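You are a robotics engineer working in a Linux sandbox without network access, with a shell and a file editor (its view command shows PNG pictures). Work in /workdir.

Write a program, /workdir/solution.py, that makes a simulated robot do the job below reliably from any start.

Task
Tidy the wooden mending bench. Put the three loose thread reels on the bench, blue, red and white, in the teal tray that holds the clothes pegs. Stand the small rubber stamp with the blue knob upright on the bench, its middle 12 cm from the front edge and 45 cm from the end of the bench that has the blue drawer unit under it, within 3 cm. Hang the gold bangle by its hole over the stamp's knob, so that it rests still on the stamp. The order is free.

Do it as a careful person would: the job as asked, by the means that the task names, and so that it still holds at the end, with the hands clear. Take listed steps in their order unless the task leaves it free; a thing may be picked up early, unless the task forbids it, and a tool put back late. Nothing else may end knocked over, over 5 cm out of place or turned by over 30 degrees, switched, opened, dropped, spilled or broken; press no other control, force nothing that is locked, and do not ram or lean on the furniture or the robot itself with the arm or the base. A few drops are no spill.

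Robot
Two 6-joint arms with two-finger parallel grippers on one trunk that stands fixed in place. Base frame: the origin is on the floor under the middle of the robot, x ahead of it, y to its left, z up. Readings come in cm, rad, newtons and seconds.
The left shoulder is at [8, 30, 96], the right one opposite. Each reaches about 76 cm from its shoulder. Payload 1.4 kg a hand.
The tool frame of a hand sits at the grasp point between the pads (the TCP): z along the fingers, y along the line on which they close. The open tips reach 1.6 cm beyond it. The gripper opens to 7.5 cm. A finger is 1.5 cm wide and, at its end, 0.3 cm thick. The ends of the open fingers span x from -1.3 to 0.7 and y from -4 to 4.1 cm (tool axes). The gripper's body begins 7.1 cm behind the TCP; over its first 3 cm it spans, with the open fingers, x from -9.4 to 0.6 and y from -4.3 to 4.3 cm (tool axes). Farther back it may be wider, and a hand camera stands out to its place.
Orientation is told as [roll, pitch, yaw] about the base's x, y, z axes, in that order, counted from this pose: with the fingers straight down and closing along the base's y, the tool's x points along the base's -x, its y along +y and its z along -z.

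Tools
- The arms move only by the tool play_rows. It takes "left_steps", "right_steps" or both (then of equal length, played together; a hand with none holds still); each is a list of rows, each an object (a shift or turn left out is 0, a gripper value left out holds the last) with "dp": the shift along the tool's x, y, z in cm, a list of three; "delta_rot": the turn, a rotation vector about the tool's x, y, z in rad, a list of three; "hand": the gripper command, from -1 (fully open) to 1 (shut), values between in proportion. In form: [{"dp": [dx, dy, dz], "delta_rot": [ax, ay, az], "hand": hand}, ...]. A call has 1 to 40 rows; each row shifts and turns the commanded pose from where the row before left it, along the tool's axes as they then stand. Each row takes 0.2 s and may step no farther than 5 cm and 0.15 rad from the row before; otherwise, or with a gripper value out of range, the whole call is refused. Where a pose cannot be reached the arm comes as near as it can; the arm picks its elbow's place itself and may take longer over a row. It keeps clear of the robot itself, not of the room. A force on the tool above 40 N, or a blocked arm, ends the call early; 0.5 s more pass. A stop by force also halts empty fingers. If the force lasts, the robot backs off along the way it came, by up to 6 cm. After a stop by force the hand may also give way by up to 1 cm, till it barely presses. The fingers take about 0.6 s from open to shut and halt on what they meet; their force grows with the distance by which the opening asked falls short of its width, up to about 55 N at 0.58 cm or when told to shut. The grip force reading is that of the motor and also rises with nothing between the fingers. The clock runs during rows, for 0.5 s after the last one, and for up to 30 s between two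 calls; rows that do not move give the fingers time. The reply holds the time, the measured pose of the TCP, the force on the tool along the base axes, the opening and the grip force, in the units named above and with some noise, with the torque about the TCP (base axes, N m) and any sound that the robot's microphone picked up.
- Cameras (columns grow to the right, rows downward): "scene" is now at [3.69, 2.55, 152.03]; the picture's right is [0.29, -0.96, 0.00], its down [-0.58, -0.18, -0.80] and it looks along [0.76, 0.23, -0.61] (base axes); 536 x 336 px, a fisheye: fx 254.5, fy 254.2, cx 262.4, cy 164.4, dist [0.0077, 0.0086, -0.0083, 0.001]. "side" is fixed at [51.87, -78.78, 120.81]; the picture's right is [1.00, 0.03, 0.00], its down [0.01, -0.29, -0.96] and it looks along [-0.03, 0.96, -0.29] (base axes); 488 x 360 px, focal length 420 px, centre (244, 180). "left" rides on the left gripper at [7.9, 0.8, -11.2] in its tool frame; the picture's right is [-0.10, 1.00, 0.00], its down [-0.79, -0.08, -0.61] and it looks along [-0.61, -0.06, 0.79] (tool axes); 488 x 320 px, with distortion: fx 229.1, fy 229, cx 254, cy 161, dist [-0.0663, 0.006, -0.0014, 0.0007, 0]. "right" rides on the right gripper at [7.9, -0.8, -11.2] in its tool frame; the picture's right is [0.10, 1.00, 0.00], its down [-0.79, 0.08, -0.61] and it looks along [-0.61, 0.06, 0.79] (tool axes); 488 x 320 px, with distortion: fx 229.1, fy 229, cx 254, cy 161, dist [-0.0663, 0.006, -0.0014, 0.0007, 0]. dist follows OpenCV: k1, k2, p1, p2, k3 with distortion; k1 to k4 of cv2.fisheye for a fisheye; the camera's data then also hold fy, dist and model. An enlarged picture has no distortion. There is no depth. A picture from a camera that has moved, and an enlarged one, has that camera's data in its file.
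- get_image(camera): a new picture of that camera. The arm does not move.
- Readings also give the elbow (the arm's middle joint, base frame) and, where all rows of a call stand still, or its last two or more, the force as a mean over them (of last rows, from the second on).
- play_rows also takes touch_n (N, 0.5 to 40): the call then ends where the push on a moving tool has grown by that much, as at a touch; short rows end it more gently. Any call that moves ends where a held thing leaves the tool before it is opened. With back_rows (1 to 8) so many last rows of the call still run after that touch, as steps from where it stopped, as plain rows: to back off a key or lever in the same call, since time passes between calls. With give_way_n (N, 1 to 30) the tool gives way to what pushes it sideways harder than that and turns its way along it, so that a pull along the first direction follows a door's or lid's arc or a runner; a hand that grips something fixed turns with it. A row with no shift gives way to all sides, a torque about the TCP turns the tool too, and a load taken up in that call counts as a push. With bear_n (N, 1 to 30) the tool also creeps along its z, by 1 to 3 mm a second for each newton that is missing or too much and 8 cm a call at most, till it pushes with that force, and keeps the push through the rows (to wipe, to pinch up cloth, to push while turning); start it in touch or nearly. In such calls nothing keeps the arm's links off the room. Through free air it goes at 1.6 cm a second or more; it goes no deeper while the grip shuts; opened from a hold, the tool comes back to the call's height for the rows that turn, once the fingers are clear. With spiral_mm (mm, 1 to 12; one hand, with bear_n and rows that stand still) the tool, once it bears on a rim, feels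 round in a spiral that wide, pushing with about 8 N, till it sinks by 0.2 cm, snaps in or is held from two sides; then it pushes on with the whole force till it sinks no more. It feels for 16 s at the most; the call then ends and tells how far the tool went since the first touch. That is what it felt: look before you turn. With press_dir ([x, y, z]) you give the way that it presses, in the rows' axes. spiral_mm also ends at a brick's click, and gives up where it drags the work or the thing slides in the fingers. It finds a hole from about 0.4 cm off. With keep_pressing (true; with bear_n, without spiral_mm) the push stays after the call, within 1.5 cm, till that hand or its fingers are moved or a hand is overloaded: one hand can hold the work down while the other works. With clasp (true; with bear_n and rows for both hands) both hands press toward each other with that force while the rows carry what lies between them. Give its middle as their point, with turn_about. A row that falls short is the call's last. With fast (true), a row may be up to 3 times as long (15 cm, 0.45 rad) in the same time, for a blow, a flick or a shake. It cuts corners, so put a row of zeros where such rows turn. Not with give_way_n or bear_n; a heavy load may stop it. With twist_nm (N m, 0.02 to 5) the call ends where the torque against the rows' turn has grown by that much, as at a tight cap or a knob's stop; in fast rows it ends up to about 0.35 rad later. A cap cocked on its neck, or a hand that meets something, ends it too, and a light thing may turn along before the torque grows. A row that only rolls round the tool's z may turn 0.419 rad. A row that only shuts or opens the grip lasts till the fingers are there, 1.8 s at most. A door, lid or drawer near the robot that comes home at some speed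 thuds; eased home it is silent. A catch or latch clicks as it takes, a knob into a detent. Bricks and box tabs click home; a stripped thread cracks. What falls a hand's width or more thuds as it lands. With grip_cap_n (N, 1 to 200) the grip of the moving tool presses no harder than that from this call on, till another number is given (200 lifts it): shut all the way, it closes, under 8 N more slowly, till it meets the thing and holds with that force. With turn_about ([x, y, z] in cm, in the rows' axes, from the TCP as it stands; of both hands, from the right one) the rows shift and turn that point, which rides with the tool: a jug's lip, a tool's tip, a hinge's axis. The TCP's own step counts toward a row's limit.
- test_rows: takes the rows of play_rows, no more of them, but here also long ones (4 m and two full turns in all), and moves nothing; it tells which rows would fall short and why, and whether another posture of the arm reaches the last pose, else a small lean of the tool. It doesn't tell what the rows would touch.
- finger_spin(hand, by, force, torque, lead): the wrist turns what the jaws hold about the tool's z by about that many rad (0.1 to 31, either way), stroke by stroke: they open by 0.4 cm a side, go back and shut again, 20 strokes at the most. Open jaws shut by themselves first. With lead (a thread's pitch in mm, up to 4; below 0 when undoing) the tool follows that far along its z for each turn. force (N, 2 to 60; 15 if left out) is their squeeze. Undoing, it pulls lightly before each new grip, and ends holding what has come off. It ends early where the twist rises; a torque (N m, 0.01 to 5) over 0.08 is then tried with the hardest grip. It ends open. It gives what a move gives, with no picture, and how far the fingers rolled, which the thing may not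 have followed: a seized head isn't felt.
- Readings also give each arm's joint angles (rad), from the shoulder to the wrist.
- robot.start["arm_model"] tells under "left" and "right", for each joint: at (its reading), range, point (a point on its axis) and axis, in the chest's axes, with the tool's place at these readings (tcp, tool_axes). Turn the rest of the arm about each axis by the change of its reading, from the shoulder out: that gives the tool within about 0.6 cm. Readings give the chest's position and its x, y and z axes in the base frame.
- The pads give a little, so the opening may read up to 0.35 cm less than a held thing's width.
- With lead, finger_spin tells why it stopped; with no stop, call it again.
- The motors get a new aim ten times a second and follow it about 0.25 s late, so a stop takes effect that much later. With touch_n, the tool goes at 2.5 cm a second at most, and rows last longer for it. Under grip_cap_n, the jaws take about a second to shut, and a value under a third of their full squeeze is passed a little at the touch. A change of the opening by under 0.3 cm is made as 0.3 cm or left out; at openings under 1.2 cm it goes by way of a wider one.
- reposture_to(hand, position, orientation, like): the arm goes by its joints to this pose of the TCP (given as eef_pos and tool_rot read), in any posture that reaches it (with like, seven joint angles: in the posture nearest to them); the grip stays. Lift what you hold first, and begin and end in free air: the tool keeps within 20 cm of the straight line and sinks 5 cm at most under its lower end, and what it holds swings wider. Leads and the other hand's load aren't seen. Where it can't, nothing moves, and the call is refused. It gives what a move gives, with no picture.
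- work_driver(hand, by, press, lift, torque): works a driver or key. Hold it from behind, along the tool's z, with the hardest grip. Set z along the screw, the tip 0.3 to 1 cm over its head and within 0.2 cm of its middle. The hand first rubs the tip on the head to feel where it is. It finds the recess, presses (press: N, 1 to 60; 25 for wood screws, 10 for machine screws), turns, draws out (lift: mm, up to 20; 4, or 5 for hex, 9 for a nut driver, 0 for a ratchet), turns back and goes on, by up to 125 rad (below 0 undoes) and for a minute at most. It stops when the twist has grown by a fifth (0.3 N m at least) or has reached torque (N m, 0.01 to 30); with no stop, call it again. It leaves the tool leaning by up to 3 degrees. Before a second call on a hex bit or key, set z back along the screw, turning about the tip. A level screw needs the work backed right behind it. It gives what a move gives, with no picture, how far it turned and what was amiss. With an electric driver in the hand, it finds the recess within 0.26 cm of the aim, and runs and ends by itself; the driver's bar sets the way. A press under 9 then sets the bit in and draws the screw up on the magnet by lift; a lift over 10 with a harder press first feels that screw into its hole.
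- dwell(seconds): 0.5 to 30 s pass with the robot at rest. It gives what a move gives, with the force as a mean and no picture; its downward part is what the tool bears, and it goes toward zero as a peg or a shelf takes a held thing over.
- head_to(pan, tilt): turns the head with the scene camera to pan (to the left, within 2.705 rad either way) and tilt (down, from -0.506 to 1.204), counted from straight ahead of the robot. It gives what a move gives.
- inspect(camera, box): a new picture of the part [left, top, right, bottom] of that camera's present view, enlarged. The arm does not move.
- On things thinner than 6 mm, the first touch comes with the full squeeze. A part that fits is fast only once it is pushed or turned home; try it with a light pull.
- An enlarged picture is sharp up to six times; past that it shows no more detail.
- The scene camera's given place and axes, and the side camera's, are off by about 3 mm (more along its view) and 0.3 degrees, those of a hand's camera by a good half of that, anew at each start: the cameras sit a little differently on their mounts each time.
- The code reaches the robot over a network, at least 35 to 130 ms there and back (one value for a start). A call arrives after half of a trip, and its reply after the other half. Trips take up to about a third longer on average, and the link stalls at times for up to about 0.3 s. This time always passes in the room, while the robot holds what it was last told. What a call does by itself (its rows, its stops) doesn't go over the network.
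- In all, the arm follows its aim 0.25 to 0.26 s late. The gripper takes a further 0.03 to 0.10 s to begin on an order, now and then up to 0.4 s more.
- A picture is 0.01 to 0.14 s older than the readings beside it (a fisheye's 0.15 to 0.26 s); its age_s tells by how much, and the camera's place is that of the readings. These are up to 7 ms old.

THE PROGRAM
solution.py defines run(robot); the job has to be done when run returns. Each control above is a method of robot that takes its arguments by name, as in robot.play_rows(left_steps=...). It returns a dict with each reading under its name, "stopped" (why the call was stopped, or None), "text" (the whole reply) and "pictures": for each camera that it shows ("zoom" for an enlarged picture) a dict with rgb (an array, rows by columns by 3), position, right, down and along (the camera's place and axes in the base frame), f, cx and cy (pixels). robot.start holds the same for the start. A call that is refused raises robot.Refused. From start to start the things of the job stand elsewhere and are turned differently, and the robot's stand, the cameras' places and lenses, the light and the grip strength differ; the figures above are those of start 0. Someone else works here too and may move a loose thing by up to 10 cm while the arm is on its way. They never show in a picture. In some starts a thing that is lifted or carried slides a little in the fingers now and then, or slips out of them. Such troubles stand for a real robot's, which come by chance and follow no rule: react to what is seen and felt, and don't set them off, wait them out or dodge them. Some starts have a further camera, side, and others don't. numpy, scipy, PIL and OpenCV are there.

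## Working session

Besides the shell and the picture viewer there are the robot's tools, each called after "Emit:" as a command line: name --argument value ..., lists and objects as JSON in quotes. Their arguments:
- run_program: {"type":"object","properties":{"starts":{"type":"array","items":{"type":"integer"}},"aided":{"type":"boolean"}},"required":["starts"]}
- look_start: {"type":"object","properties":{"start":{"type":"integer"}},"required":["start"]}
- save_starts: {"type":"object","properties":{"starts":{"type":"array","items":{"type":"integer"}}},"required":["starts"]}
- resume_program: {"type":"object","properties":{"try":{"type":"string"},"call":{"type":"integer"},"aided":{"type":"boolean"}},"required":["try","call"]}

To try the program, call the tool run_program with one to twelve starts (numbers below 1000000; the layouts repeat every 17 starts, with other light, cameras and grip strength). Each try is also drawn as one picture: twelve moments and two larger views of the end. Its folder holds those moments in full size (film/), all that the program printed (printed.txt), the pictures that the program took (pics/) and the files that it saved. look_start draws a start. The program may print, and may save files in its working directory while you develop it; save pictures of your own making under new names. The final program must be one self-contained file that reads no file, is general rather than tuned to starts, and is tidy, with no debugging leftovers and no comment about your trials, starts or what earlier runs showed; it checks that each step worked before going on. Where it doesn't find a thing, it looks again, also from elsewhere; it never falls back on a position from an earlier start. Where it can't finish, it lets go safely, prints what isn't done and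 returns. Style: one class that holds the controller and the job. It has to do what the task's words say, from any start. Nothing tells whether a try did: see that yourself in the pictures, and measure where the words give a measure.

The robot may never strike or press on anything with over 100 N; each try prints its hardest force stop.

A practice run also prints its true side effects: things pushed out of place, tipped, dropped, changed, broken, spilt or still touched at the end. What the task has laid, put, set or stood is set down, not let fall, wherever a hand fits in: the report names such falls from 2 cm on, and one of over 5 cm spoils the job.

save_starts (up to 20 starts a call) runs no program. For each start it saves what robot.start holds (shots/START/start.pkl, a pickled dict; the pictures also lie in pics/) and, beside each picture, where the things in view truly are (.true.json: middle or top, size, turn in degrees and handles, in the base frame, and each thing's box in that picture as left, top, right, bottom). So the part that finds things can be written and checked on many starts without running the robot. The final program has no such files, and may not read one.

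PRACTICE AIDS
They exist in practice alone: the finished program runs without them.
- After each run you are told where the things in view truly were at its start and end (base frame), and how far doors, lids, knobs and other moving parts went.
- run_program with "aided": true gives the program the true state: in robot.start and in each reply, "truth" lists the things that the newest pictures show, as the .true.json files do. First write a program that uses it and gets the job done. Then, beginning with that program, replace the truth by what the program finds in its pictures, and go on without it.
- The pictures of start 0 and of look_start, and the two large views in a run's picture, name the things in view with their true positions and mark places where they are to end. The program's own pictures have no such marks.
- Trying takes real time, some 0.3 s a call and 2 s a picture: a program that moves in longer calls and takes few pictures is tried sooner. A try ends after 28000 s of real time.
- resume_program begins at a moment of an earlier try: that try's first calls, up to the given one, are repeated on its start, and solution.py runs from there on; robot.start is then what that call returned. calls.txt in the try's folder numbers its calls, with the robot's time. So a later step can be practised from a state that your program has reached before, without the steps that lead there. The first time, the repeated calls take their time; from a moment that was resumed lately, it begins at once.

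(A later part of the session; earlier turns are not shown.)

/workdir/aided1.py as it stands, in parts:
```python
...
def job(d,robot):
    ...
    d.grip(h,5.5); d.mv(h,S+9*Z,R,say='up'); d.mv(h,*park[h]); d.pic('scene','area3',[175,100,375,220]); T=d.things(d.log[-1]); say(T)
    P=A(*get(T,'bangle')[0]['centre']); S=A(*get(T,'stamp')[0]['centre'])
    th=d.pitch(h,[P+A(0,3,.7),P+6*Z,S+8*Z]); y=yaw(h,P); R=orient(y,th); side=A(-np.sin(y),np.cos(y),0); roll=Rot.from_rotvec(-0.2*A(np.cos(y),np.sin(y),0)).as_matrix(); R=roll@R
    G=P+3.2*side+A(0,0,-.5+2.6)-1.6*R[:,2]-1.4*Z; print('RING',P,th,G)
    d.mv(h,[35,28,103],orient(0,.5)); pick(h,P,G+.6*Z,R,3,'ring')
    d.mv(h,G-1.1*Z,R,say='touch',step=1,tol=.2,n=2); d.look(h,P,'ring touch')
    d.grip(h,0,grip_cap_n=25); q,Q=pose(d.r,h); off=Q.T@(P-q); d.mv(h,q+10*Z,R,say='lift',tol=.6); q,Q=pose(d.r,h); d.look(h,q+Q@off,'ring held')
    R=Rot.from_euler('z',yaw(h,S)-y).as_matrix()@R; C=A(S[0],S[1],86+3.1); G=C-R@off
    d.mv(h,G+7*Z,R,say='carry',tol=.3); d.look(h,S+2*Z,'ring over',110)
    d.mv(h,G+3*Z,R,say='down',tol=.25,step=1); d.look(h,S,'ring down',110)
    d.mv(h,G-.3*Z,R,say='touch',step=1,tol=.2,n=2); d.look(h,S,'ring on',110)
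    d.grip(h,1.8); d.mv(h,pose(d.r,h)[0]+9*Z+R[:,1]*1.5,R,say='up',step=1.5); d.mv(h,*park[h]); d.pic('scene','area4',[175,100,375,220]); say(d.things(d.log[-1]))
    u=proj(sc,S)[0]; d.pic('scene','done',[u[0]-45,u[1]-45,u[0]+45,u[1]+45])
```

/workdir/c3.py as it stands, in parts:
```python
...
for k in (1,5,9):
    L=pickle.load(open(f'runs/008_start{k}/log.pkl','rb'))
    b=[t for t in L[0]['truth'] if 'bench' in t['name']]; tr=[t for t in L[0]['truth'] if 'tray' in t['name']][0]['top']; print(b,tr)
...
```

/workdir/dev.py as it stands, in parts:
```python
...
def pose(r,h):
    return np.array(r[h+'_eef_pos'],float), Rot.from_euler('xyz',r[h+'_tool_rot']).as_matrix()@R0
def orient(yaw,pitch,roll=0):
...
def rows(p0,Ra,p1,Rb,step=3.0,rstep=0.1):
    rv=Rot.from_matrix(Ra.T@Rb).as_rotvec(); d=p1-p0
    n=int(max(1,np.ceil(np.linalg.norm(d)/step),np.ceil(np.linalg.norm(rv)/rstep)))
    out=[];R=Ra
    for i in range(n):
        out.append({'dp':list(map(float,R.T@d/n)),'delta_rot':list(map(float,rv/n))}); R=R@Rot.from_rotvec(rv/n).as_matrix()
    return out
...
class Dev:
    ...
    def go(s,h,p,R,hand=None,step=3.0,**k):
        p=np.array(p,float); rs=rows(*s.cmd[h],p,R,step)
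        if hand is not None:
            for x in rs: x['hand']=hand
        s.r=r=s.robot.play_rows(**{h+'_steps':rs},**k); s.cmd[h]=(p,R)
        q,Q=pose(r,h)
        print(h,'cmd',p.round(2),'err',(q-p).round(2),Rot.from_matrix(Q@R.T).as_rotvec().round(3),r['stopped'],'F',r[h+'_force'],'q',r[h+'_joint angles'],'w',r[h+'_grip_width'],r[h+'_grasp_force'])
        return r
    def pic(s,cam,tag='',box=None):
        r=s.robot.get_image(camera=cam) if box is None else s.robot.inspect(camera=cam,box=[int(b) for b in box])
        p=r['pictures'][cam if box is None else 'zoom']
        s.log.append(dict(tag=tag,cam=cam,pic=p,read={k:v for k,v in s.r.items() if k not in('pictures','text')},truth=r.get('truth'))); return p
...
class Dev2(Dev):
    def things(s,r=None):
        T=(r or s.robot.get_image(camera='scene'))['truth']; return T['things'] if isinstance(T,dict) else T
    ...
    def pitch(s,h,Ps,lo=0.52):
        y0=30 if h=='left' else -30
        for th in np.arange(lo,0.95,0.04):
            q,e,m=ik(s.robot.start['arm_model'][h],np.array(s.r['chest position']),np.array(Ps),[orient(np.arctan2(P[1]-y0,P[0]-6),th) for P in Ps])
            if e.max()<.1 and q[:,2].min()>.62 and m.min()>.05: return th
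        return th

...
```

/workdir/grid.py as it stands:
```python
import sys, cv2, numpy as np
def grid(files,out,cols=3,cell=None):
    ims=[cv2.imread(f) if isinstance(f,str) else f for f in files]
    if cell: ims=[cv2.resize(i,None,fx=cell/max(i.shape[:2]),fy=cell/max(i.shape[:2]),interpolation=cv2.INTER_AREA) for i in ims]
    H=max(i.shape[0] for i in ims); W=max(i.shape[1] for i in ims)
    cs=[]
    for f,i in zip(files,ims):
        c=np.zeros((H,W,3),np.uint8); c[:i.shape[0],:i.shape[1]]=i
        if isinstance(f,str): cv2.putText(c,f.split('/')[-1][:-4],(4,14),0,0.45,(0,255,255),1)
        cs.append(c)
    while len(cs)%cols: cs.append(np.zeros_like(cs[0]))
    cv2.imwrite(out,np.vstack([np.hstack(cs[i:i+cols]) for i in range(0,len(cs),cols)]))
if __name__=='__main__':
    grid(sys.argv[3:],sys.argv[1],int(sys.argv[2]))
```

```bash
cd /workdir && sed -n '/RING/,$p' runs/008_start5/printed.txt | cut -c1-520 | sed -n 2,14p; python - <<'E'
import pickle,json,glob,numpy as np
s=pickle.load(open('shots/0/start.pkl','rb'))
m=s['arm_model']['left']; print({k:np.round(np.array(v,float),2).tolist() for k,v in m.items()})
for k in list(range(11))+[12,13,14,15]:
    T={}
    for f in glob.glob(f'shots/{k}/pics/*.true.json'):
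        J=json.load(open(f)); J=J['things'] if isinstance(J,dict) else J
        for t in J:
            if any(n in t['name'] for n in('reel','stamp','bangle','peg tray')): T[(t['name'][-5:],tuple((t.get('centre') or t.get('top'))[:2]))]=t.get('yaw')
    print(k,' '.join(f"{n}{p}"+(f"@{y:.0f}" if n=='stamp' else '') for (n,p),y in sorted(T.items())))
E
```

```text
   l [ 35.  28. 103.] err [-0.19  0.2   0.27] [-0.003 -0.008  0.002]  F [-1.7, 2.0, 0.7] w 5.47 0.0 
  over l [58.9 18.3 98.1] err [0.02 0.36 0.68] [-0.001 -0.012  0.013]  F [-9.8, 1.6, -3.4] w 2.99 0.0 
  hover l [59.8 17.7 93.6] err [0.04 0.28 0.94] [-0.002 -0.018  0.004]  F [-4.4, 0.5, 0.6] w 2.99 0.0 
  hover l [59.8 17.7 93.6] err [-0.04 -0.09 -0.01] [-0.002 -0.016  0.002]  F [0.5, 0.7, 2.1] w 2.99 0.1 
  at l [61.4 16.6 89.1] err [-0.13  0.21  0.4 ] [-0.005  0.     0.001]  F [-14.9, 2.1, -2.1] w 2.99 0.1 
  at l [61.4 16.6 89.1] err [-0.02 -0.01  0.08] [-0.005  0.    -0.001]  F [-5.6, 1.4, -0.4] w 2.99 0.1 
  touch l [61.4 16.6 87.4] err [0.15 0.06 0.79] [-0.007 -0.01   0.001]  F [2.0, 0.2, 2.5] w 2.99 0.0 
  touch l [61.4 16.6 87.4] err [0.14 0.05 0.12] [-0.008 -0.013  0.001]  F [2.0, -0.3, 2.9] w 2.99 0.0 
  grip 0 -> 0.87 24.0 None [61.67, 16.65, 87.36]
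  lift l [61.7 16.6 97.4] err [-0.48  0.25 -1.8 ] [0.002 0.023 0.007]  F [-2.1, 0.7, -0.7] w 0.87 23.9 
  lift l [61.7 16.6 97.4] err [-0.21  0.14 -1.67] [-0.001  0.01   0.005]  F [3.4, -1.1, -1.4] w 0.87 23.8 
  lift l [61.7 16.6 97.4] err [-0.31  0.11 -1.88] [0.001 0.017 0.005]  F [0.4, -0.5, -1.7] w 0.87 23.9 
  carry l [51.   8.5 97. ] err [-0.23  0.83 -3.97] [-0.008 -0.031  0.017]  F [3.0, 0.4, 0.7] w 0.85 23.2 
{'at': [0.01, 0.46, 0.0, 1.63, 1.05, 1.57, -0.01], 'range': [[-2.58, 3.02], [-1.54, 2.06], [0.0, 0.0], [0.03, 3.05], [-1.54, 1.54], [0.03, 3.11], [-2.06, 2.06]], 'point': [[6.0, 30.0, -4.09], [8.0, 29.99, 0.0], [8.0, 29.99, 0.0], [19.81, 29.92, 23.61], [44.06, 29.79, 16.65], [48.02, 29.77, 9.25], [44.07, 29.77, 5.72]], 'axis': [[0.0, 0.0, -1.0], [0.01, 1.0, 0.0], [0.0, 0.0, 0.0], [0.01, 1.0, 0.0], [0.01, 1.0, 0.0], [1.0, -0.01, 0.0], [-0.0, 0.01, 1.0]], 'slides': [0.0, 0.0, 0.0, 0.0, 0.0, 0.0, 0.0], 'tcp': [39.69, 29.75, -7.39], 'tool_axes': [[-1.0, 0.01, -0.0], [0.01, 1.0, -0.01], [0.0, -0.01, -1.0]]}
0  reel(41.7, 3.0)  reel(44.1, -6.6)  reel(50.3, -4.7)  tray(50.0, -22.0) angle(47.4, 18.5) stamp(61.1, 2.3)@129
1  reel(37.5, -13.4)  reel(39.6, -1.0)  reel(54.9, -15.6)  tray(45.0, -27.0) angle(46.7, 13.4) stamp(56.4, 5.9)@-167
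2  reel(40.0, -0.2)  reel(40.9, -13.4)  reel(58.3, -11.4)  tray(45.0, -27.0) angle(54.6, 9.9) stamp(54.7, -2.0)@-57
3  reel(40.8, -15.0)  reel(47.9, -4.6)  reel(49.3, 1.0)  tray(50.0, -22.0) angle(53.3, 16.7) stamp(59.6, 2.5)@142
4  reel(37.2, 14.4)  reel(37.8, -3.7)  reel(46.3, -7.4)  tray(45.0, -22.0) angle(53.5, 17.9) stamp(54.2, 4.0)@-127
5  reel(39.3, -16.8)  reel(46.9, 13.4)  reel(47.6, -0.3)  tray(50.0, -22.0) angle(61.2, 13.0) stamp(57.3, 1.6)@-131
6  reel(39.4, 13.8)  reel(46.4, -1.4)  reel(58.1, -3.8)  tray(50.0, -17.0) angle(50.6, 21.5) stamp(58.7, 12.0)@179
7  reel(40.8, -6.4)  reel(52.8, 3.9)  reel(53.1, -3.9)  tray(50.0, -22.0) angle(44.2, 15.3) stamp(60.0, -4.0)@-4
8  reel(36.5, -6.2)  reel(42.5, -8.3)  reel(56.4, -4.2)  tray(45.0, -22.0) angle(43.2, 18.0) stamp(56.9, 4.6)@-168
9  reel(41.5, 0.1)  reel(50.8, -3.1)  reel(59.2, -10.5)  tray(50.0, -22.0) angle(49.2, 15.8) stamp(60.3, 11.5)@-59
10  reel(44.4, 4.7)  reel(49.1, 1.0)  reel(61.1, -1.5)  tray(45.0, -22.0) angle(46.2, 15.9) stamp(55.8, 8.5)@-77
12  reel(45.9, 9.0)  reel(46.1, 0.0)  reel(47.6, -7.7)  tray(50.0, -27.0) angle(60.6, 11.4) stamp(58.8, -0.8)@175
13  reel(40.2, 8.5)  reel(43.8, -9.4)  reel(53.3, -7.3)  tray(50.0, -27.0) angle(62.2, 12.5) stamp(59.1, 2.6)@-173
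14  reel(44.3, 3.2)  reel(52.1, -2.2)  reel(60.8, -4.6)  tray(50.0, -22.0) angle(63.2, 17.7) stamp(58.6, 6.4)@76
15  reel(40.3, -0.4)  reel(42.5, 7.1)  reel(50.2, -5.5)  tray(50.0, -22.0) angle(60.7, 14.5) stamp(61.9, -6.7)@77
```

```bash
cd /workdir && cat > vis.py <<'E'
from types import SimpleNamespace as Record

import cv2
import numpy as np
from scipy.spatial.transform import Rotation

BENCH = 86.0
UP = np.array([0.0, 0.0, 1.0])
COLOURS = ('wood', 'white', 'red', 'blue', 'dark', 'gold', 'teal')
RING_RADIUS, RING_TUBE = 3.15, 0.5


def turn(vector):
    return Rotation.from_rotvec(vector).as_matrix()


def turn_of(matrix):
    return Rotation.from_matrix(matrix).as_rotvec()


def unit(v):
    return v / (np.linalg.norm(v, axis=-1, keepdims=True) + 1e-9)


def ramp(x, zero, one):
    return np.clip((x - zero) / (one - zero), 0, 1)


def lattice(*axes):
    return np.stack(np.meshgrid(*axes, indexing='ij'), -1).reshape(-1, len(axes)).astype(float)


def rounded(half_x, half_y, *levels):
    """Corners of a convex solid: circles of each (radius, height) about a rectangle's corners."""
    a = (np.arange(24) + 0.5) * np.pi / 12
    c, s = np.cos(a), np.sin(a)
    return np.vstack([np.c_[half_x * np.sign(c) + r * c, half_y * np.sign(s) + r * s, 0 * a + z] for r, z in levels])


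def reel_parts(colour):
    return [('white', rounded(0, 0, (1.32, -2), (1.32, -1.78))),
            (colour, rounded(0, 0, (1.2, -1.78), (1.2, 1.78))),
            ('white', rounded(0, 0, (1.32, 1.78), (1.32, 2)))]


SHAPES = {
    'blue reel': reel_parts('blue'), 'red reel': reel_parts('red'), 'white reel': reel_parts('white'),
    'stamp': [('dark', np.vstack([rounded(2.7, 1.05, (0.1, -3.8)),
                                  rounded(2.8, 1.15, (0.2, -3.4), (0.2, -1.4), (0.05, -1.25))])),
              ('blue', rounded(0, 0, (1.1, -1.25), (0.8, 0.5))),
              ('blue', rounded(0, 0, (0.8, 0.5), (1.58, 2.5), (1.42, 3.7), (0.2, 3.8)))],
    'tray': [('teal', rounded(8.2, 4.7, (0.9, -2), (1.8, 1.5), (1.8, 2)))],
}


def project(view, points):
    q = (points - view.position) @ view.axes
    xy = q[..., :2] / np.maximum(q[..., 2:], 1.0)
    if view.model == 'fisheye':
        r = np.linalg.norm(xy, axis=-1, keepdims=True) + 1e-9
        a = np.arctan(r)
        xy = xy * a * np.polyval([*view.dist[::-1], 1], a * a) / r
    elif view.model:
        xy = xy * (1 + view.dist[0] * np.minimum((xy ** 2).sum(-1, keepdims=True), 2))
    return xy * view.focal + view.centre


def to_plane(view, pixels, height):
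    rays = np.concatenate([(pixels - view.centre) / view.focal, np.ones_like(pixels[..., :1])], -1) @ view.axes.T
    return view.position + rays * (height - view.position[2]) / np.minimum(rays[..., 2:], -0.02)


def sample(image, pixels):
    flat = (pixels.reshape(-1, pixels.shape[-2], 2) - 0.5).astype(np.float32)
    return cv2.remap(image, flat, None, cv2.INTER_LINEAR).reshape(pixels.shape[:-1] + image.shape[2:])


def make_view(picture):
    """A picture with its camera and, for each pixel, how well it fits each colour, taken relative to the wood."""
    view = Record(position=np.array(picture['position'], float), model=picture.get('model'), dist=picture.get('dist'),
                  axes=np.array([picture['right'], picture['down'], picture['along']], float).T,
                  focal=np.array([picture['f'], picture.get('fy', picture['f'])]),
                  centre=np.array([picture['cx'], picture['cy']]),
                  rgb=cv2.GaussianBlur(picture['rgb'].astype(np.float32), (0, 0), 0.8))
    log = np.log(view.rgb + 8)
    tone = np.dstack([log[..., 0] - log[..., 1], log[..., 2] - log[..., 1], log.mean(2)])
    few = tone[::4, ::4].reshape(-1, 3)
    woody = few[(np.abs(few[:, 0] - 0.15) < 0.3) & (np.abs(few[:, 1] + 0.38) < 0.24) & (few[:, 2] > 4.2)]
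    wood = np.array([0.15, -0.28, 5.05])
    for width in (0.25, 0.1, 0.06, 0.06):
        near = woody[np.abs(woody[:, :2] - wood[:2]).max(1) < width]
        if len(near) > 50:
            wood = np.median(near, 0)
    a, b, light = np.moveaxis(tone - wood.astype(np.float32), 2, 0)
    blue = ramp(b, 0.38, 0.52)
    view.light = light
    view.maps = dict(
        wood=ramp(np.abs(b), 0.12, 0.05) * ramp(np.abs(a), 0.2, 0.1),
        white=ramp(b, 0.05, 0.15) * ramp(b, 0.46, 0.36) * ramp(np.abs(a + 0.13), 0.3, 0.17) * ramp(light, -1.3, -0.8),
        red=ramp(a, 0.1, 0.35) * ramp(b, 0, 0.1),
        blue=blue,
        dark=ramp(light, -0.5, -0.95) * ramp(np.abs(a + 0.1), 0.45, 0.3) * ramp(b, -0.02, 0.08) * (1 - blue * ramp(light, -1.3, -1)),
        gold=np.maximum(ramp(b, -0.04, -0.14), ramp(light, -0.35, -0.85) * ramp(b, 0.16, 0.06)) * ramp(b, -0.65, -0.5),
        teal=ramp(a, -0.35, -0.6) * ramp(b, 0.52, 0.42) * ramp(b, 0.15, 0.24))
    view.free = np.ones(light.shape, np.float32)
    return view


def outline(view, name, place, axes):
    """Points on the visible edges of a thing, their outward normals in the picture and the colour just inside."""
    eye = (view.position - place) @ axes
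    if name == 'bangle':
        a = np.arange(48) * np.pi / 24
        spoke = np.c_[np.cos(a), np.sin(a), 0 * a]
        out = unit(np.cross(eye - RING_RADIUS * spoke, np.cross(UP, spoke)))
        out = np.vstack([out, -out])
        points = (RING_RADIUS * np.vstack([spoke, spoke]) + RING_TUBE * out) @ axes.T + place
        return points, unit(project(view, points + 0.01 * out @ axes.T) - project(view, points)), np.full(96, 'gold')
    parts = SHAPES[name][::1 if eye[2] > 0 else -1]
    scale = view.focal[0] / np.linalg.norm(eye)
    hulls = []
    for colour, corners in parts:
        corners = corners @ axes.T + place
        pixels = project(view, corners)
        order = cv2.convexHull(pixels.astype(np.float32), returnPoints=False)[:, 0]
        side = np.roll(pixels[order], -1, 0) - pixels[order]
        hulls.append((corners[order], pixels[order], unit(side[:, ::-1] * [1, -1]), np.hypot(*side.T)))
    found = []
    for k, (corners, pixels, normals, lengths) in enumerate(hulls):
        ends = np.r_[0, np.cumsum(lengths)]
        along = np.linspace(0, ends[-1], int(np.clip(ends[-1] / (0.22 * scale), 8, 120)), endpoint=False)
        j = np.searchsorted(ends, along, 'right') - 1
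        points = corners[j] + (np.roll(corners, -1, 0) - corners)[j] * ((along - ends[j]) / lengths[j])[:, None]
        beyond = project(view, points) + 0.04 * scale * normals[j]
        seen = np.ones(len(j), bool)
        for other, (_, rim, facing, _) in enumerate(hulls):
            if other > k or (other < k and parts[other][0] == parts[k][0]):
                seen &= (beyond @ facing.T - (rim * facing).sum(1)).max(1) > 0
        found.append((points[seen], normals[j][seen], np.full(seen.sum(), parts[k][0])))
    return tuple(np.concatenate(column) for column in zip(*found))


def contrast(view, pixels, normals, colours, reach):
    """How much more each edge point shows its colour on the inner side than on the outer (points along axis -2)."""
    result = np.zeros(pixels.shape[:-1], np.float32)
    for colour in set(colours):
        own = colours == colour
        at, step = pixels[..., own, :], normals[own] * reach
        result[..., own] = sample(view.maps[colour], at - step) - sample(view.maps[colour], at + step)
    return result * sample(view.free, pixels)


def scan(view, name, place, axes, shifts):
    """The best of these shifts of a thing, with its score."""
    points, normals, colours = outline(view, name, place, axes)
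    scale = view.focal[0] / np.linalg.norm(view.position - place)
    pixels = project(view, points[::2] + shifts[:, None])
    scores = contrast(view, pixels, normals[::2], colours[::2], max(0.2 * scale, 2)).mean(1)
    return scores.max(), place + shifts[scores.argmax()], axes


def refine(view, name, place, axes, slack):
    """Snap a thing's outline to the picture. slack: how far it may shift (cm) and turn (rad) on each base axis."""
    total = np.zeros(6)
    for width in (0.3, 0.3, 0.22, 0.22, 0.15, 0.15, 0.1, 0.1, 0.1):
        points, normals, colours = outline(view, name, place, axes)
        scale = view.focal[0] / np.linalg.norm(view.position - place)
        pixels = project(view, points)
        offsets = np.linspace(-2, 2, 41) * max(width * scale, 1.2)
        line = pixels + offsets[:, None, None] * normals
        step = np.linalg.norm(sample(view.rgb, line + normals) - sample(view.rgb, line - normals), axis=-1)
        step /= sample(view.rgb, line).mean((0, 2)) + 20
        agree = np.clip(contrast(view, line, normals, colours, max(0.13 * scale, 2)), 0, 1)
        edge = step / (step + 0.15) * (0.15 + 0.85 * agree) * sample(view.free, line)
        best = (edge * np.exp(-0.5 * np.linspace(-2, 2, 41)[:, None] ** 2)).argmax(0)
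        weight, miss = edge[best, np.arange(len(best))], offsets[best] / scale
        motions = [np.broadcast_to(e, points.shape) for e in np.eye(3)] + [np.cross(e, points - place) for e in np.eye(3)]
        slope = np.stack([((project(view, points + 0.01 * m) - pixels) * normals).sum(1) for m in motions], 1) * 100 / scale
        change = np.zeros(6)
        for _ in range(4):
            w = weight / (1 + ((miss - slope @ change) / (0.5 * width)) ** 2) / 0.08 ** 2
            change = np.linalg.solve((slope.T * w) @ slope + np.diag(1 / slack ** 2), (slope.T * w) @ miss - total / slack ** 2)
        total += change
        place, axes = place + change[:3], turn(change[3:]) @ axes
    free = sample(view.free, pixels)
    score = (weight * np.exp(-0.5 * (miss / max(0.1, 1.2 / scale)) ** 2)).sum() / max(free.sum(), 0.45 * len(free))
    return Record(name=name, place=place, axes=axes, score=score)
E
cat > t1.py <<'E'
import pickle,sys,time,importlib
from vis import *
from grid import grid
from dev import pose
np.set_printoptions(precision=2,suppress=True,linewidth=200)
def draw(pic,view,t,size=240,txt=''):
    P,n,c=outline(view,t.name,t.place,t.axes); u=project(view,P)
    k=size/max(np.ptp(u,axis=0)*1.25); o=(u.min(0)+u.max(0))/2-size/2/k
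    im=cv2.warpAffine(pic['rgb'][:,:,::-1].copy(),np.array([[k,0,-k*(o[0]-.5)-.5],[0,k,-k*(o[1]-.5)-.5]]),(size,size),flags=cv2.INTER_CUBIC)
    for q in (u-o)*k: cv2.circle(im,tuple(np.floor(q).astype(int)),1,(0,255,0),-1)
    cv2.putText(im,f'{txt} {t.score:.2f}',(2,12),0,.42,(0,255,255),1); return im
def finger(w):
    prof=[(1.6,-.5,.3),(0,-1.7,.6),(-2,-3.6,1.2),(-3.8,-5.5,2.0),(-5,-9.4,2.5),(-7,-9.4,2.5)]
    return [np.array([[x,s*(w/2+y),z] for z,x0,t in prof for x in(x0,.6) for y in(0,t)]) for s in(-1,1)]
def mask(view,p,R,w):
    for F in finger(w):
        cv2.fillConvexPoly(view.free,cv2.convexHull(project(view,F@R.T+p).astype(np.int32)),0)
    view.free=cv2.erode(view.free,np.ones((7,7)))
if __name__=='__main__':
  out=[]
  for k in map(int,sys.argv[2].split(',')):
    L=pickle.load(open(f'runs/008_start{k}/log.pkl','rb')); T0=L[0]['truth']
    for i,l in enumerate(L):
        if not any(s in l['tag'] for s in sys.argv[1].split(',')): continue
        t0=time.time(); v=make_view(l['pic']); h=l['cam']; p,R=pose(l['read'],h); mask(v,p,R,l['read'][h+'_grip_width']); P=np.array(l['P'],float)
        names={'reel':['blue reel','red reel','white reel'],'stam':['stamp'],'ring':['bangle']}[l['tag'][:4]]
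        A=np.eye(3)
        if l['tag'] in('ring over','ring down','ring on'):
            names=['stamp']; s=[t for t in L[23]['truth'] if 'stamp' in t['name']][0]; P=np.array(s['centre']); A=turn(UP*np.radians(s['yaw']))
        elif names==['stamp']: A=turn(UP*np.radians([t for t in T0 if 'stamp' in t['name']][0]['yaw']))
        ray=unit(P-v.position); e1=unit(np.cross(ray,UP)); B=np.array([e1,np.cross(ray,e1),ray]); g=np.arange(-2.6,2.61,.2)
        sh=lattice(g,g,[-1.2,0,1.2])@B
        res=[]
        for n in names:
            s,pl,ax=scan(v,n,P,A,sh); res.append(refine(v,n,pl,ax,np.array([2,2,2,.06,.06,.06])))
        t=max(res,key=lambda t:t.score)
        print(k,i,l['tag'],t.name,np.array([r.score for r in res]),'d',(t.place-P)@R,'rot',np.degrees(turn_of(t.axes@A.T)),'%.2fs'%(time.time()-t0))
        out.append(draw(l['pic'],v,t,200,f'{k}.{i}'))
  grid(out,'v/a.png',8)
E
python t1.py "reel hover,stamp hover,ring hover,ring held,ring over,ring down" 1,2,4,6
```

```text
1 7 reel hover red reel [0.39 0.6  0.4 ] d [ 0.62 -0.56  0.9 ] rot [0.86 0.59 0.07] 0.08s
1 11 reel hover white reel [0.29 0.29 0.54] d [ 0.83 -0.94  0.43] rot [0.65 0.96 0.21] 0.06s
1 15 reel hover blue reel [0.4  0.31 0.37] d [ 0.48 -0.35  1.11] rot [ 1.51  0.45 -0.25] 0.06s
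1 20 stamp hover stamp [0.59] d [-0.72 -0.56  0.58] rot [-0.58 -2.34 -0.32] 0.04s
1 24 ring hover bangle [0.57] d [-0.55 -0.36  0.54] rot [ 0.58 -1.72  0.2 ] 0.02s
1 27 ring held bangle [0.68] d [-0.36  0.1   0.59] rot [1.33 1.04 0.13] 0.02s
1 28 ring over stamp [0.55] d [-0.69 -0.5   1.13] rot [-0.89 -2.24 -0.83] 0.04s
1 29 ring down stamp [0.54] d [-0.6  -0.57  0.8 ] rot [-0.03 -2.12 -1.03] 0.04s
2 7 reel hover white reel [0.29 0.29 0.53] d [-0.31  0.39 -0.16] rot [ 1.32 -0.99  0.13] 0.06s
2 11 reel hover red reel [0.37 0.57 0.39] d [-0.57  0.47 -0.  ] rot [ 3.18 -2.89 -0.31] 0.05s
2 15 reel hover blue reel [0.51 0.37 0.49] d [-0.46  0.48 -0.1 ] rot [ 2.17 -3.85 -0.39] 0.05s
2 20 stamp hover stamp [0.56] d [0.45 0.71 1.06] rot [-0.99  1.14 -0.7 ] 0.04s
2 24 ring hover bangle [0.58] d [0.27 0.05 0.6 ] rot [-1.06  2.79 -0.07] 0.02s
2 27 ring held bangle [0.65] d [0.   0.26 0.49] rot [-2.15  3.97 -0.06] 0.02s
2 28 ring over stamp [0.67] d [0.38 0.49 0.27] rot [-2.22  2.28 -0.45] 0.04s
2 29 ring down stamp [0.56] d [0.09 0.51 0.39] rot [-1.78  2.31 -0.53] 0.03s
4 7 reel hover white reel [0.31 0.31 0.58] d [-0.89  0.81 -0.43] rot [ 1.6  -0.72 -0.08] 0.06s
4 11 reel hover blue reel [0.59 0.39 0.47] d [-0.85  0.67 -0.2 ] rot [ 2.89 -3.83 -0.33] 0.05s
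4 15 reel hover red reel [0.39 0.61 0.41] d [-1.37  0.82 -0.4 ] rot [ 4.51 -2.07 -0.24] 0.05s
4 20 stamp hover stamp [0.68] d [ 0.12 -0.13  0.3 ] rot [-0.83 -0.32  1.09] 0.04s
4 24 ring hover bangle [0.6] d [-0.01 -0.34  0.6 ] rot [ 0.68  0.02 -1.02] 0.02s
4 27 ring held bangle [0.63] d [0.3  0.09 0.4 ] rot [ 3.96  4.87 -0.37] 0.02s
4 28 ring over stamp [0.66] d [ 0.04 -0.2   0.49] rot [-1.88 -0.29  0.1 ] 0.03s
4 29 ring down stamp [0.65] d [-0.08 -0.14  0.44] rot [-1.29 -0.24  0.78] 0.03s
6 7 reel hover white reel [0.33 0.33 0.64] d [-1.07  1.64 -0.7 ] rot [ 3.36 -0.55 -0.47] 0.06s
6 11 reel hover red reel [0.4  0.62 0.44] d [-1.6   2.13 -0.57] rot [ 7.24 -1.45 -0.22] 0.05s
6 15 reel hover blue reel [0.5  0.35 0.4 ] d [-1.31  1.34 -0.64] rot [ 5.48 -4.92 -0.52] 0.05s
6 20 stamp hover stamp [0.52] d [0.31 0.32 0.78] rot [ 0.55  0.64 -0.53] 0.03s
6 24 ring hover bangle [0.53] d [0.37 0.09 0.87] rot [ 0.95  1.48 -0.13] 0.02s
6 27 ring held bangle [0.68] d [0.05 0.56 0.6 ] rot [ 0.52  2.76 -0.1 ] 0.02s
6 28 ring over stamp [0.52] d [0.37 0.28 0.94] rot [0.81 0.77 2.52] 0.03s
6 29 ring down stamp [0.55] d [0.23 0.26 0.7 ] rot [2.03 1.   1.04] 0.03s
```

View /workdir/v/a.png

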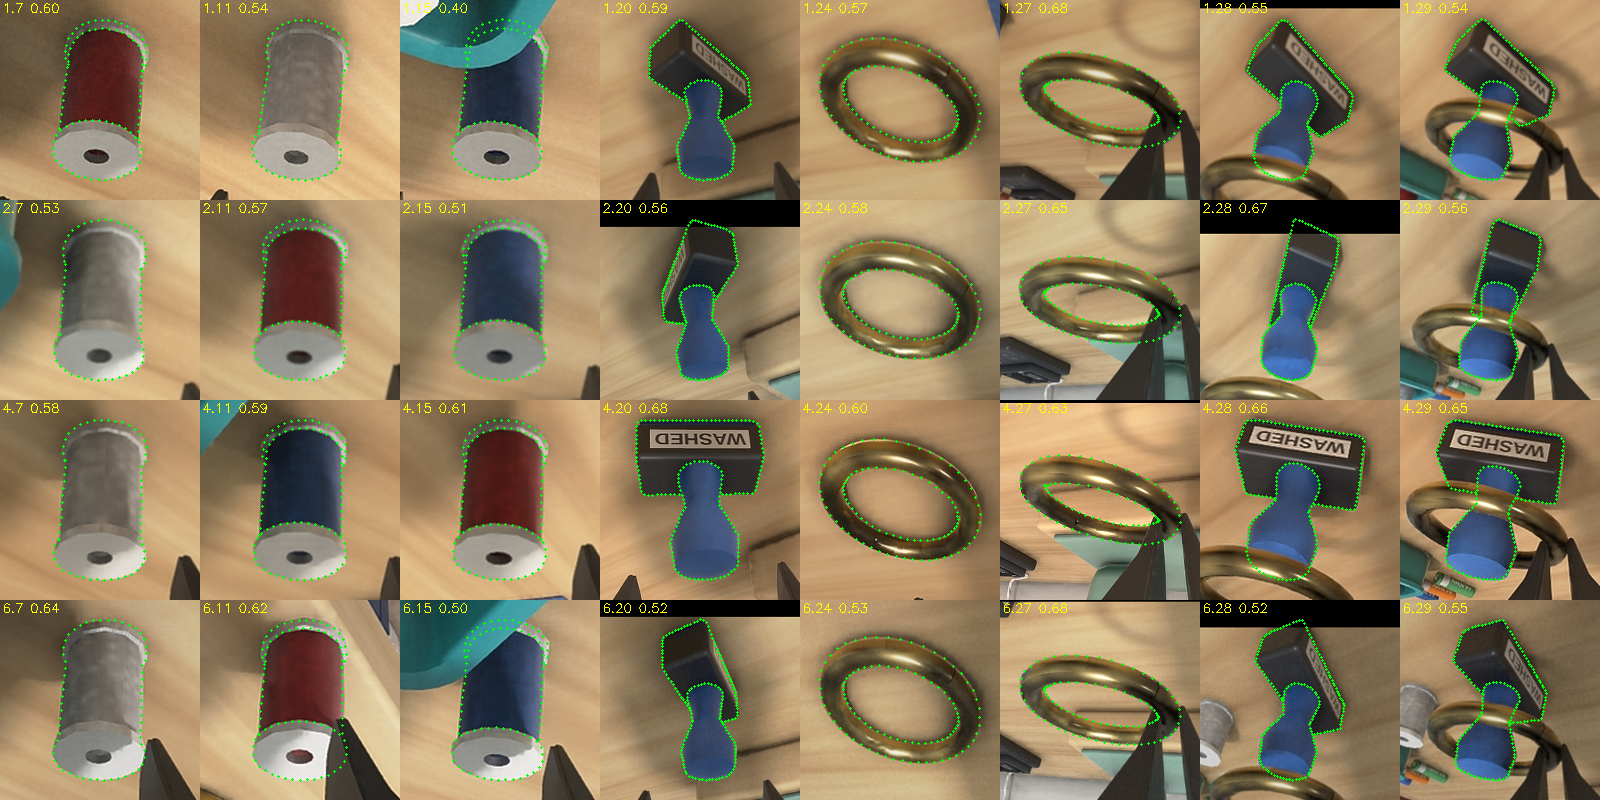

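```bash
cd /workdir && cat > t2.py <<'E'
import vis
from t1 import *
def setshape(kind,s):
    if kind=='reel':
        for c in('blue','red','white'):
            SHAPES[c+' reel']=[('white',rounded(0,0,(s[0],-2),(s[0],-s[2]))),(c,rounded(0,0,(s[1],-s[2]),(s[1],s[2]))),('white',rounded(0,0,(s[0],s[2]),(s[0],2)))]
    if kind=='stamp':
        a,b,zt,r0,rn,zn,rh,zh,rt,z2,pa=s
        SHAPES['stamp']=[('dark',np.vstack([rounded(a-pa,b-pa,(0.1,-3.8)),rounded(a-.2,b-.2,(0.2,-3.4),(0.2,zt-.15),(0.05,zt))])),('blue',rounded(0,0,(r0,zt),(rn,zn))),('blue',rounded(0,0,(rn,zn),(rh,zh),(rt,z2),(0.2,3.8)))]
    if kind=='ring': vis.RING_RADIUS,vis.RING_TUBE=s
data={'reel':[],'stamp':[],'ring':[]}; sc={'reel':[],'stamp':[],'ring':[]}
for k in (1,2,4,5,6,9):
    L=pickle.load(open(f'runs/008_start{k}/log.pkl','rb')); T0=L[0]['truth']
    for i,l in enumerate(L):
        kind={'reel':'reel','stam':'stamp','ring':'ring','self':'stamp','bang':'ring','thre':'reel'}.get(l['tag'][:4])
        if not kind: continue
        names={'reel':['blue reel','red reel','white reel'],'stamp':['stamp'],'ring':['bangle']}[kind]
        A=turn(UP*np.radians([t for t in T0 if 'stamp' in t['name']][0]['yaw'])) if kind=='stamp' else np.eye(3)
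        v=make_view(l['pic']); g=np.arange(-2.6,2.61,.2)
        if l['cam']=='scene':
            P=np.array([t for t in T0 if t['name']==l['tag']][0]['centre']); sh=lattice(g,g,[0]); slack=np.array([2,2,.001,.001,.001,.1])
        elif l['tag'][-5:] in('hover',' held') or l['tag'] in('stamp at','ring at'):
            h=l['cam']; p,R=pose(l['read'],h); mask(v,p,R,l['read'][h+'_grip_width']); P=np.array(l['P'],float)
            ray=unit(P-v.position); e1=unit(np.cross(ray,UP)); sh=lattice(g,g,[-1.2,0,1.2])@np.array([e1,np.cross(ray,e1),ray]); slack=np.array([2,2,2,.1,.1,.1])
        else: continue
        t=max([refine(v,n,*scan(v,n,P,A,sh)[1:],slack) for n in names],key=lambda t:t.score)
        if t.score>.45: (sc if l['cam']=='scene' else data)[kind].append((v,t,slack,P,k,l['tag']))
def ev(D): 
    return np.mean([refine(v,t.name,t.place,t.axes,sl).score for v,t,sl,*_ in D])
S={'reel':[1.32,1.2,1.78],'stamp':[3,1.35,-1.25,1.1,.8,.5,1.58,2.5,1.42,3.7,.3],'ring':[3.15,.5]}
for kind,s in S.items():
    s=np.array(s); D=data[kind][:14]+sc[kind]; setshape(kind,s); print(kind,len(D),ev(D))
    for it in range(2):
        for j in range(len(s)):
            if kind=='ring' and j==0: continue
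            h=.04 if kind!='stamp' or j not in(5,7,9,10) else .12; y=[]
            for d in(-h,0,h): z=s.copy(); z[j]+=d; setshape(kind,z); y.append(ev(D))
            c=y[0]-2*y[1]+y[2]; s[j]+=np.clip(h*(y[0]-y[2])/(2*min(c,-1e-4)),-h,h)
        setshape(kind,s); print(s.round(3).tolist(),ev(D))
    o=[]
    for v,t,sl,P,k,tag in sc[kind]:
        f=refine(v,t.name,t.place,t.axes,np.array([20,20,20,.001,.001,.1])); o.append(np.linalg.norm(f.place-v.position)/np.linalg.norm(P-v.position))
    print(' scene distance ratio',np.round(o,3))
    by={(k,tag):refine(v,t.name,t.place,t.axes,sl) for v,t,sl,P,k,tag in data[kind]}
    for k in(1,2,4,5,6,9):
        if (k,kind+' at') in by and (k,kind+' hover') in by: print('  at-hover',by[k,kind+' at'].place-by[k,kind+' hover'].place, np.degrees(turn_of(by[k,kind+' at'].axes@by[k,kind+' hover'].axes.T)))
E
time python t2.py
```

```text
reel 20 0.6086703962842295
[1.348, 1.202, 1.74] 0.6132981535429263
[1.335, 1.199, 1.7] 0.6155316931870477
 scene distance ratio [1.02 1.   1.01 1.   1.02 1.01]
stamp 20 0.6023964103802864
[2.972, 1.31, -1.289, 1.093, 0.799, 0.391, 1.54, 2.38, 1.385, 3.593, 0.42] 0.6248668598124475
[2.97, 1.312, -1.293, 1.101, 0.792, 0.326, 1.532, 2.321, 1.381, 3.572, 0.46] 0.6262158965969509
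 scene distance ratio [1.01 1.   0.99 0.99 1.   1.  ]
  at-hover [-0.11  0.12 -0.05] [ 0.16 -0.06 -0.08]
  at-hover [ 0.42 -0.03 -0.02] [-0.67 -1.68 -3.21]
  at-hover [0.04 0.02 0.07] [ 0.13 -0.28  2.36]
  at-hover [0.22 0.19 0.15] [ 0.36  1.39 -1.55]
  at-hover [ 0.4  -0.04 -0.02] [-0.64 -1.11  1.36]
  at-hover [-0.27 -0.17  0.03] [0.53 0.08 0.8 ]
ring 20 0.595507698180558
[3.15, 0.519] 0.5969591133996879
[3.15, 0.514] 0.5965708502846786
 scene distance ratio [1.02 1.02 1.02 1.02 1.02 1.02]
  at-hover [-0.4   0.24  0.08] [-0.58  0.74 -1.56]
  at-hover [0.31 0.19 0.31] [-0.23 -0.09 -5.75]
  at-hover [-0.16  0.18  0.26] [-0.74  0.86 -1.67]
  at-hover [0.21 0.26 0.31] [ 0.6  -0.3  -2.38]
  at-hover [ 0.32 -0.25 -0.01] [ 0.13 -0.52 -4.73]
  at-hover [-0.23 -0.18  0.09] [-0.25 -0.01 -0.78]
real	0m28.878s
user	0m28.037s
sys	0m1.104s
```

```bash
cd /workdir && cat > job.py <<'E'
"""Tidy the mending bench: reels into the peg tray, the stamp to its place, the bangle over the stamp's knob.

The scene camera finds the bench edges and the things by fitting their outlines. The hand cameras fit the same
outlines from close by, which tells where a hand truly is and how a thing sits in it. Lengths are in cm.
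"""
from types import SimpleNamespace as Record

import cv2
import numpy as np
from scipy.spatial.transform import Rotation

BENCH = 86.0                    # height of the bench top
FROM_FRONT, FROM_END = 12.0, 45.0
PEG_TOP = BENCH + 1.4
BLOCK_TOP = BENCH + 2.5         # the stamp's block, on which the bangle comes to rest
RING_RADIUS, RING_TUBE = 3.1, 0.5
TRAVEL_HEIGHT = BENCH + 11.5    # an empty hand clears everything at this height
FOUND = 0.4                     # least score of an outline that counts as the thing
TRIES = 6
UP = np.array([0.0, 0.0, 1.0])
SIDE = {'left': 1, 'right': -1}
REELS = ('blue reel', 'red reel', 'white reel')


class Setback(Exception):
    """A step did not work out; the job looks again and goes on from what it sees."""


def turn(vector):
    return Rotation.from_rotvec(vector).as_matrix()


def turn_of(matrix):
    return Rotation.from_matrix(matrix).as_rotvec()


def unit(v):
    return v / (np.linalg.norm(v, axis=-1, keepdims=True) + 1e-9)


def turn_between(a, b):
    """The shortest rotation vector that takes the direction a to b."""
    axis = np.cross(a, b)
    return unit(axis) * np.arctan2(np.linalg.norm(axis), a @ b)


def flat(v):
    return v * [1, 1, 0]


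def apart(a, b):
    return np.linalg.norm(flat(a - b), axis=-1)


def heading(v):
    return np.arctan2(v[1], v[0])


def wrap(angle, period=2 * np.pi):
    return (angle + period / 2) % period - period / 2


def ramp(x, zero, one):
    return np.clip((x - zero) / (one - zero), 0, 1)


def lattice(*axes):
    return np.stack(np.meshgrid(*axes, indexing='ij'), -1).reshape(-1, len(axes)).astype(float)


def span(half, step):
    return np.arange(-round(half / step), round(half / step) + 1) * step


def tool_axes(yaw, pitch, roll=0.0):
    """Fingers down, pitched forward, rolled about the level forward line and turned about the vertical."""
    return turn(yaw * UP) @ turn([roll, 0, 0]) @ turn([0, -pitch, 0]) @ np.diag([-1.0, 1, -1])


def rounded(half_x, half_y, *levels):
    """Corners of a convex solid: arcs of each (radius, height) about a rectangle's corners."""
    a = (np.arange(24) + 0.5) * np.pi / 12
    c, s = np.cos(a), np.sin(a)
    return np.vstack([np.c_[half_x * np.sign(c) + r * c, half_y * np.sign(s) + r * s, 0 * a + z] for r, z in levels])


def reel_parts(colour):
    return [('white', rounded(0, 0, (1.33, -2), (1.33, -1.72))), (colour, rounded(0, 0, (1.2, -1.72), (1.2, 1.72))),
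            ('white', rounded(0, 0, (1.33, 1.72), (1.33, 2)))]


# What the cameras see: coloured convex parts about each thing's middle, from the foot up.
PARTS = {
    **{name: reel_parts(name.split()[0]) for name in REELS},
    'stamp': [('dark', np.vstack([rounded(2.6, 0.95, (0.1, -3.8)),
                                  rounded(2.78, 1.12, (0.2, -3.4), (0.2, -1.45), (0.05, -1.3))])),
              ('blue', rounded(0, 0, (1.1, -1.3), (0.8, 0.33))),
              ('blue', rounded(0, 0, (0.8, 0.33), (1.54, 2.33), (1.39, 3.58), (0.2, 3.8)))],
    'tray': [('teal', rounded(8.2, 4.7, (0.9, -2), (1.8, 1.5), (1.8, 2)))],
}
# What the hands keep clear of: prisms as (half x, half y, corner radius, half wall or 0 if solid, bottom, top).
SOLIDS = {
    **{name: [(0, 0, 1.35, 0, -2, 2)] for name in REELS},
    'stamp': [(2.8, 1.15, 0.2, 0, -3.8, -1.3), (0, 0, 1.55, 0, -1.3, 3.8)],
    'bangle': [(0, 0, RING_RADIUS, RING_TUBE, -RING_TUBE, RING_TUBE)],
    'tray': [(8.2, 4.7, 1.3, 0.5, -2, 2), (8.2, 4.7, 1, 0, -2, -0.6)],
}
# A finger from its tip back: (tool z, its far edge in tool x, thickness).
FINGER = np.array([(1.6, -0.5, 0.3), (0, -1.7, 0.6), (-1, -2.6, 0.8), (-2, -3.6, 1.2), (-3, -4.7, 1.6),
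                   (-4, -6, 2.1), (-5, -9.4, 2.5), (-7, -9.4, 2.5)])


def finger_points(opening, side):
    return np.array([(x, side * (opening / 2 + y), z) for z, far, thick in FINGER
                     for x in np.linspace(far, 0.6, 4) for y in (0, thick)])


def hand_points(opening):
    body = lattice([-9, -5, -1, 2.5], [-4.3, 0, 4.3], [-8, -11, -14])
    camera = lattice([4.5, 7, 10], [-2.2, 0, 2.2], [-13.3, -10.7])
    return np.vstack([finger_points(opening, 1), finger_points(opening, -1), body, camera])


def thing_points(name):
    return np.vstack([rounded(x, y, (r + wall, low), (r + wall, high)) for x, y, r, wall, low, high in SOLIDS[name]])


def distance_to(thing, points):
    local = (points - thing.place) @ thing.axes
    gaps = []
    for half_x, half_y, radius, wall, low, high in SOLIDS[thing.name]:
        out = np.linalg.norm(np.maximum(np.abs(local[..., :2]) - [half_x, half_y], 0), axis=-1) - radius
        out = np.abs(out) - wall if wall else out
        over = np.maximum(low - local[..., 2], local[..., 2] - high)
        gaps.append(np.hypot(np.maximum(out, 0), np.maximum(over, 0)) + np.minimum(np.maximum(out, over), 0))
    return np.min(gaps, 0)


def half_height(name, axes):
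    return -(thing_points(name) @ axes.T)[:, 2].min()


def upright(thing):
    return abs(thing.axes[2, 2]) > 0.75


def camera_of(picture):
    return Record(position=np.array(picture['position'], float), model=picture.get('model'), dist=picture.get('dist'),
                  axes=np.array([picture['right'], picture['down'], picture['along']], float).T,
                  focal=np.array([picture['f'], picture.get('fy', picture['f'])]),
                  centre=np.array([picture['cx'], picture['cy']]), size=np.array(picture['rgb'].shape[1::-1]))


def view_of(picture):
    """A picture's camera with maps of how well each pixel fits each colour, judged against the bench's wood."""
    view = camera_of(picture)
    view.rgb = cv2.GaussianBlur(picture['rgb'].astype(np.float32), (0, 0), 0.8)
    log = np.log(view.rgb + 8)
    tone = np.dstack([log[..., 0] - log[..., 1], log[..., 2] - log[..., 1], log.mean(2)])
    few = tone[::4, ::4].reshape(-1, 3)
    woody = few[(np.abs(few[:, 0] - 0.15) < 0.3) & (np.abs(few[:, 1] + 0.38) < 0.24) & (few[:, 2] > 4.2)]
    wood = np.array([0.15, -0.28, 5.05])
    for width in (0.25, 0.1, 0.06, 0.06):
        near = woody[np.abs(woody[:, :2] - wood[:2]).max(1) < width]
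        if len(near) > 50:
            wood = np.median(near, 0)
    red, blue, light = np.moveaxis(tone - wood.astype(np.float32), 2, 0)
    view.light = np.ascontiguousarray(light)
    view.free = np.ones_like(view.light)
    view.maps = {
        'wood': ramp(abs(blue), 0.12, 0.05) * ramp(abs(red), 0.2, 0.1),
        'white': (ramp(blue, 0.05, 0.15) * ramp(blue, 0.46, 0.36) * ramp(abs(red + 0.13), 0.3, 0.17)
                  * ramp(light, -1.3, -0.8)),
        'red': ramp(red, 0.1, 0.35) * ramp(blue, 0, 0.1),
        'blue': ramp(blue, 0.38, 0.52),
        'dark': (ramp(light, -0.5, -0.95) * ramp(abs(red + 0.1), 0.45, 0.3) * ramp(blue, -0.02, 0.08)
                 * (1 - ramp(blue, 0.38, 0.52) * ramp(light, -1.3, -1))),
        'gold': (np.maximum(ramp(blue, -0.04, -0.14), ramp(light, -0.35, -0.85) * ramp(blue, 0.16, 0.06))
                 * ramp(blue, -0.65, -0.5)),
        'teal': ramp(red, -0.35, -0.6) * ramp(blue, 0.52, 0.42) * ramp(blue, 0.12, 0.22)}
    return view


def project(view, points):
    local = (points - view.position) @ view.axes
    xy = local[..., :2] / np.maximum(local[..., 2:], 1.0)
    if view.model == 'fisheye':
        r = np.linalg.norm(xy, axis=-1, keepdims=True) + 1e-9
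        angle = np.arctan(r)
        xy = xy * angle * np.polyval([*view.dist[::-1], 1], angle ** 2) / r
    elif view.model:
        xy = xy * (1 + view.dist[0] * np.minimum((xy ** 2).sum(-1, keepdims=True), 2))
    return xy * view.focal + view.centre


def sample(image, pixels):
    where = (pixels.reshape(-1, pixels.shape[-2], 2) - 0.5).astype(np.float32)
    return cv2.remap(image, where, None, cv2.INTER_LINEAR).reshape(pixels.shape[:-1] + image.shape[2:])


def hide(view, points):
    """Mark the part of the picture that these points cover as telling nothing."""
    hull = cv2.convexHull(np.clip(project(view, points), -5000, 5000).astype(np.int32))
    cv2.fillConvexPoly(view.free, hull, 0)
    cv2.polylines(view.free, [hull], True, 0, 7)


def outline(view, name, place, axes):
    """Points on a thing's visible edges, their outward normals in the picture and the colour just inside each."""
    eye = (view.position - place) @ axes
    if name == 'bangle':
        a = np.arange(48) * np.pi / 24
        spoke = np.c_[np.cos(a), np.sin(a), 0 * a]
        out = unit(np.cross(eye - RING_RADIUS * spoke, np.cross(UP, spoke)))
        out = np.vstack([out, -out])
        points = (RING_RADIUS * np.vstack([spoke, spoke]) + RING_TUBE * out) @ axes.T + place
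        return points, unit(project(view, points + 0.01 * out @ axes.T) - project(view, points)), np.full(96, 'gold')
    parts = PARTS[name][::1 if eye[2] > 0 else -1]
    scale = view.focal[0] / np.linalg.norm(eye)
    hulls = []
    for _, corners in parts:
        corners = corners @ axes.T + place
        pixels = project(view, corners)
        order = cv2.convexHull(pixels.astype(np.float32), returnPoints=False)[:, 0]
        sides = np.roll(pixels[order], -1, 0) - pixels[order]
        hulls.append((corners[order], pixels[order], unit(sides[:, ::-1] * [1, -1]), np.hypot(*sides.T)))
    found = []
    for k, (corners, _, normals, lengths) in enumerate(hulls):
        ends = np.r_[0, np.cumsum(lengths)]
        along = np.linspace(0, ends[-1], int(np.clip(ends[-1] / (0.22 * scale), 8, 120)), endpoint=False)
        j = np.searchsorted(ends, along, 'right') - 1
        points = corners[j] + (np.roll(corners, -1, 0) - corners)[j] * ((along - ends[j]) / lengths[j])[:, None]
        beyond = project(view, points) + 0.04 * scale * normals[j]
        seen = np.ones(len(j), bool)
        for other, (_, rim, facing, _) in enumerate(hulls):
            if other > k or (other < k and parts[other][0] == parts[k][0]):
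                seen &= (beyond @ facing.T - (rim * facing).sum(1)).max(1) > 0
        found.append((points[seen], normals[j][seen], np.full(seen.sum(), parts[k][0])))
    return tuple(np.concatenate(column) for column in zip(*found))


def contrast(view, pixels, normals, colours, reach):
    """How much more each edge point shows its colour on the inner side than on the outer."""
    result = np.zeros(pixels.shape[:-1], np.float32)
    for colour in set(colours):
        own = colours == colour
        at, step = pixels[..., own, :], normals[own] * reach
        result[..., own] = sample(view.maps[colour], at - step) - sample(view.maps[colour], at + step)
    return result * sample(view.free, pixels)


def scan(view, name, place, axes, shifts, reach):
    """The score and pose of the best of these shifts of a thing."""
    points, normals, colours = outline(view, name, place, axes)
    scale = view.focal[0] / np.linalg.norm(view.position - place)
    pixels = project(view, points[::2] + shifts[:, None])
    scores = contrast(view, pixels, normals[::2], colours[::2], max(reach * scale, 2)).mean(1)
    return scores.max(), place + shifts[scores.argmax()], axes


def refine(view, name, place, axes, slack):
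    """Snap a thing's outline to the picture. slack: about how far it may shift and turn on each base axis."""
    slack, total, steps = np.array(slack, float), np.zeros(6), np.linspace(-2, 2, 41)
    for width in (0.3, 0.3, 0.22, 0.22, 0.15, 0.15, 0.1, 0.1, 0.1):
        points, normals, colours = outline(view, name, place, axes)
        scale = view.focal[0] / np.linalg.norm(view.position - place)
        pixels = project(view, points)
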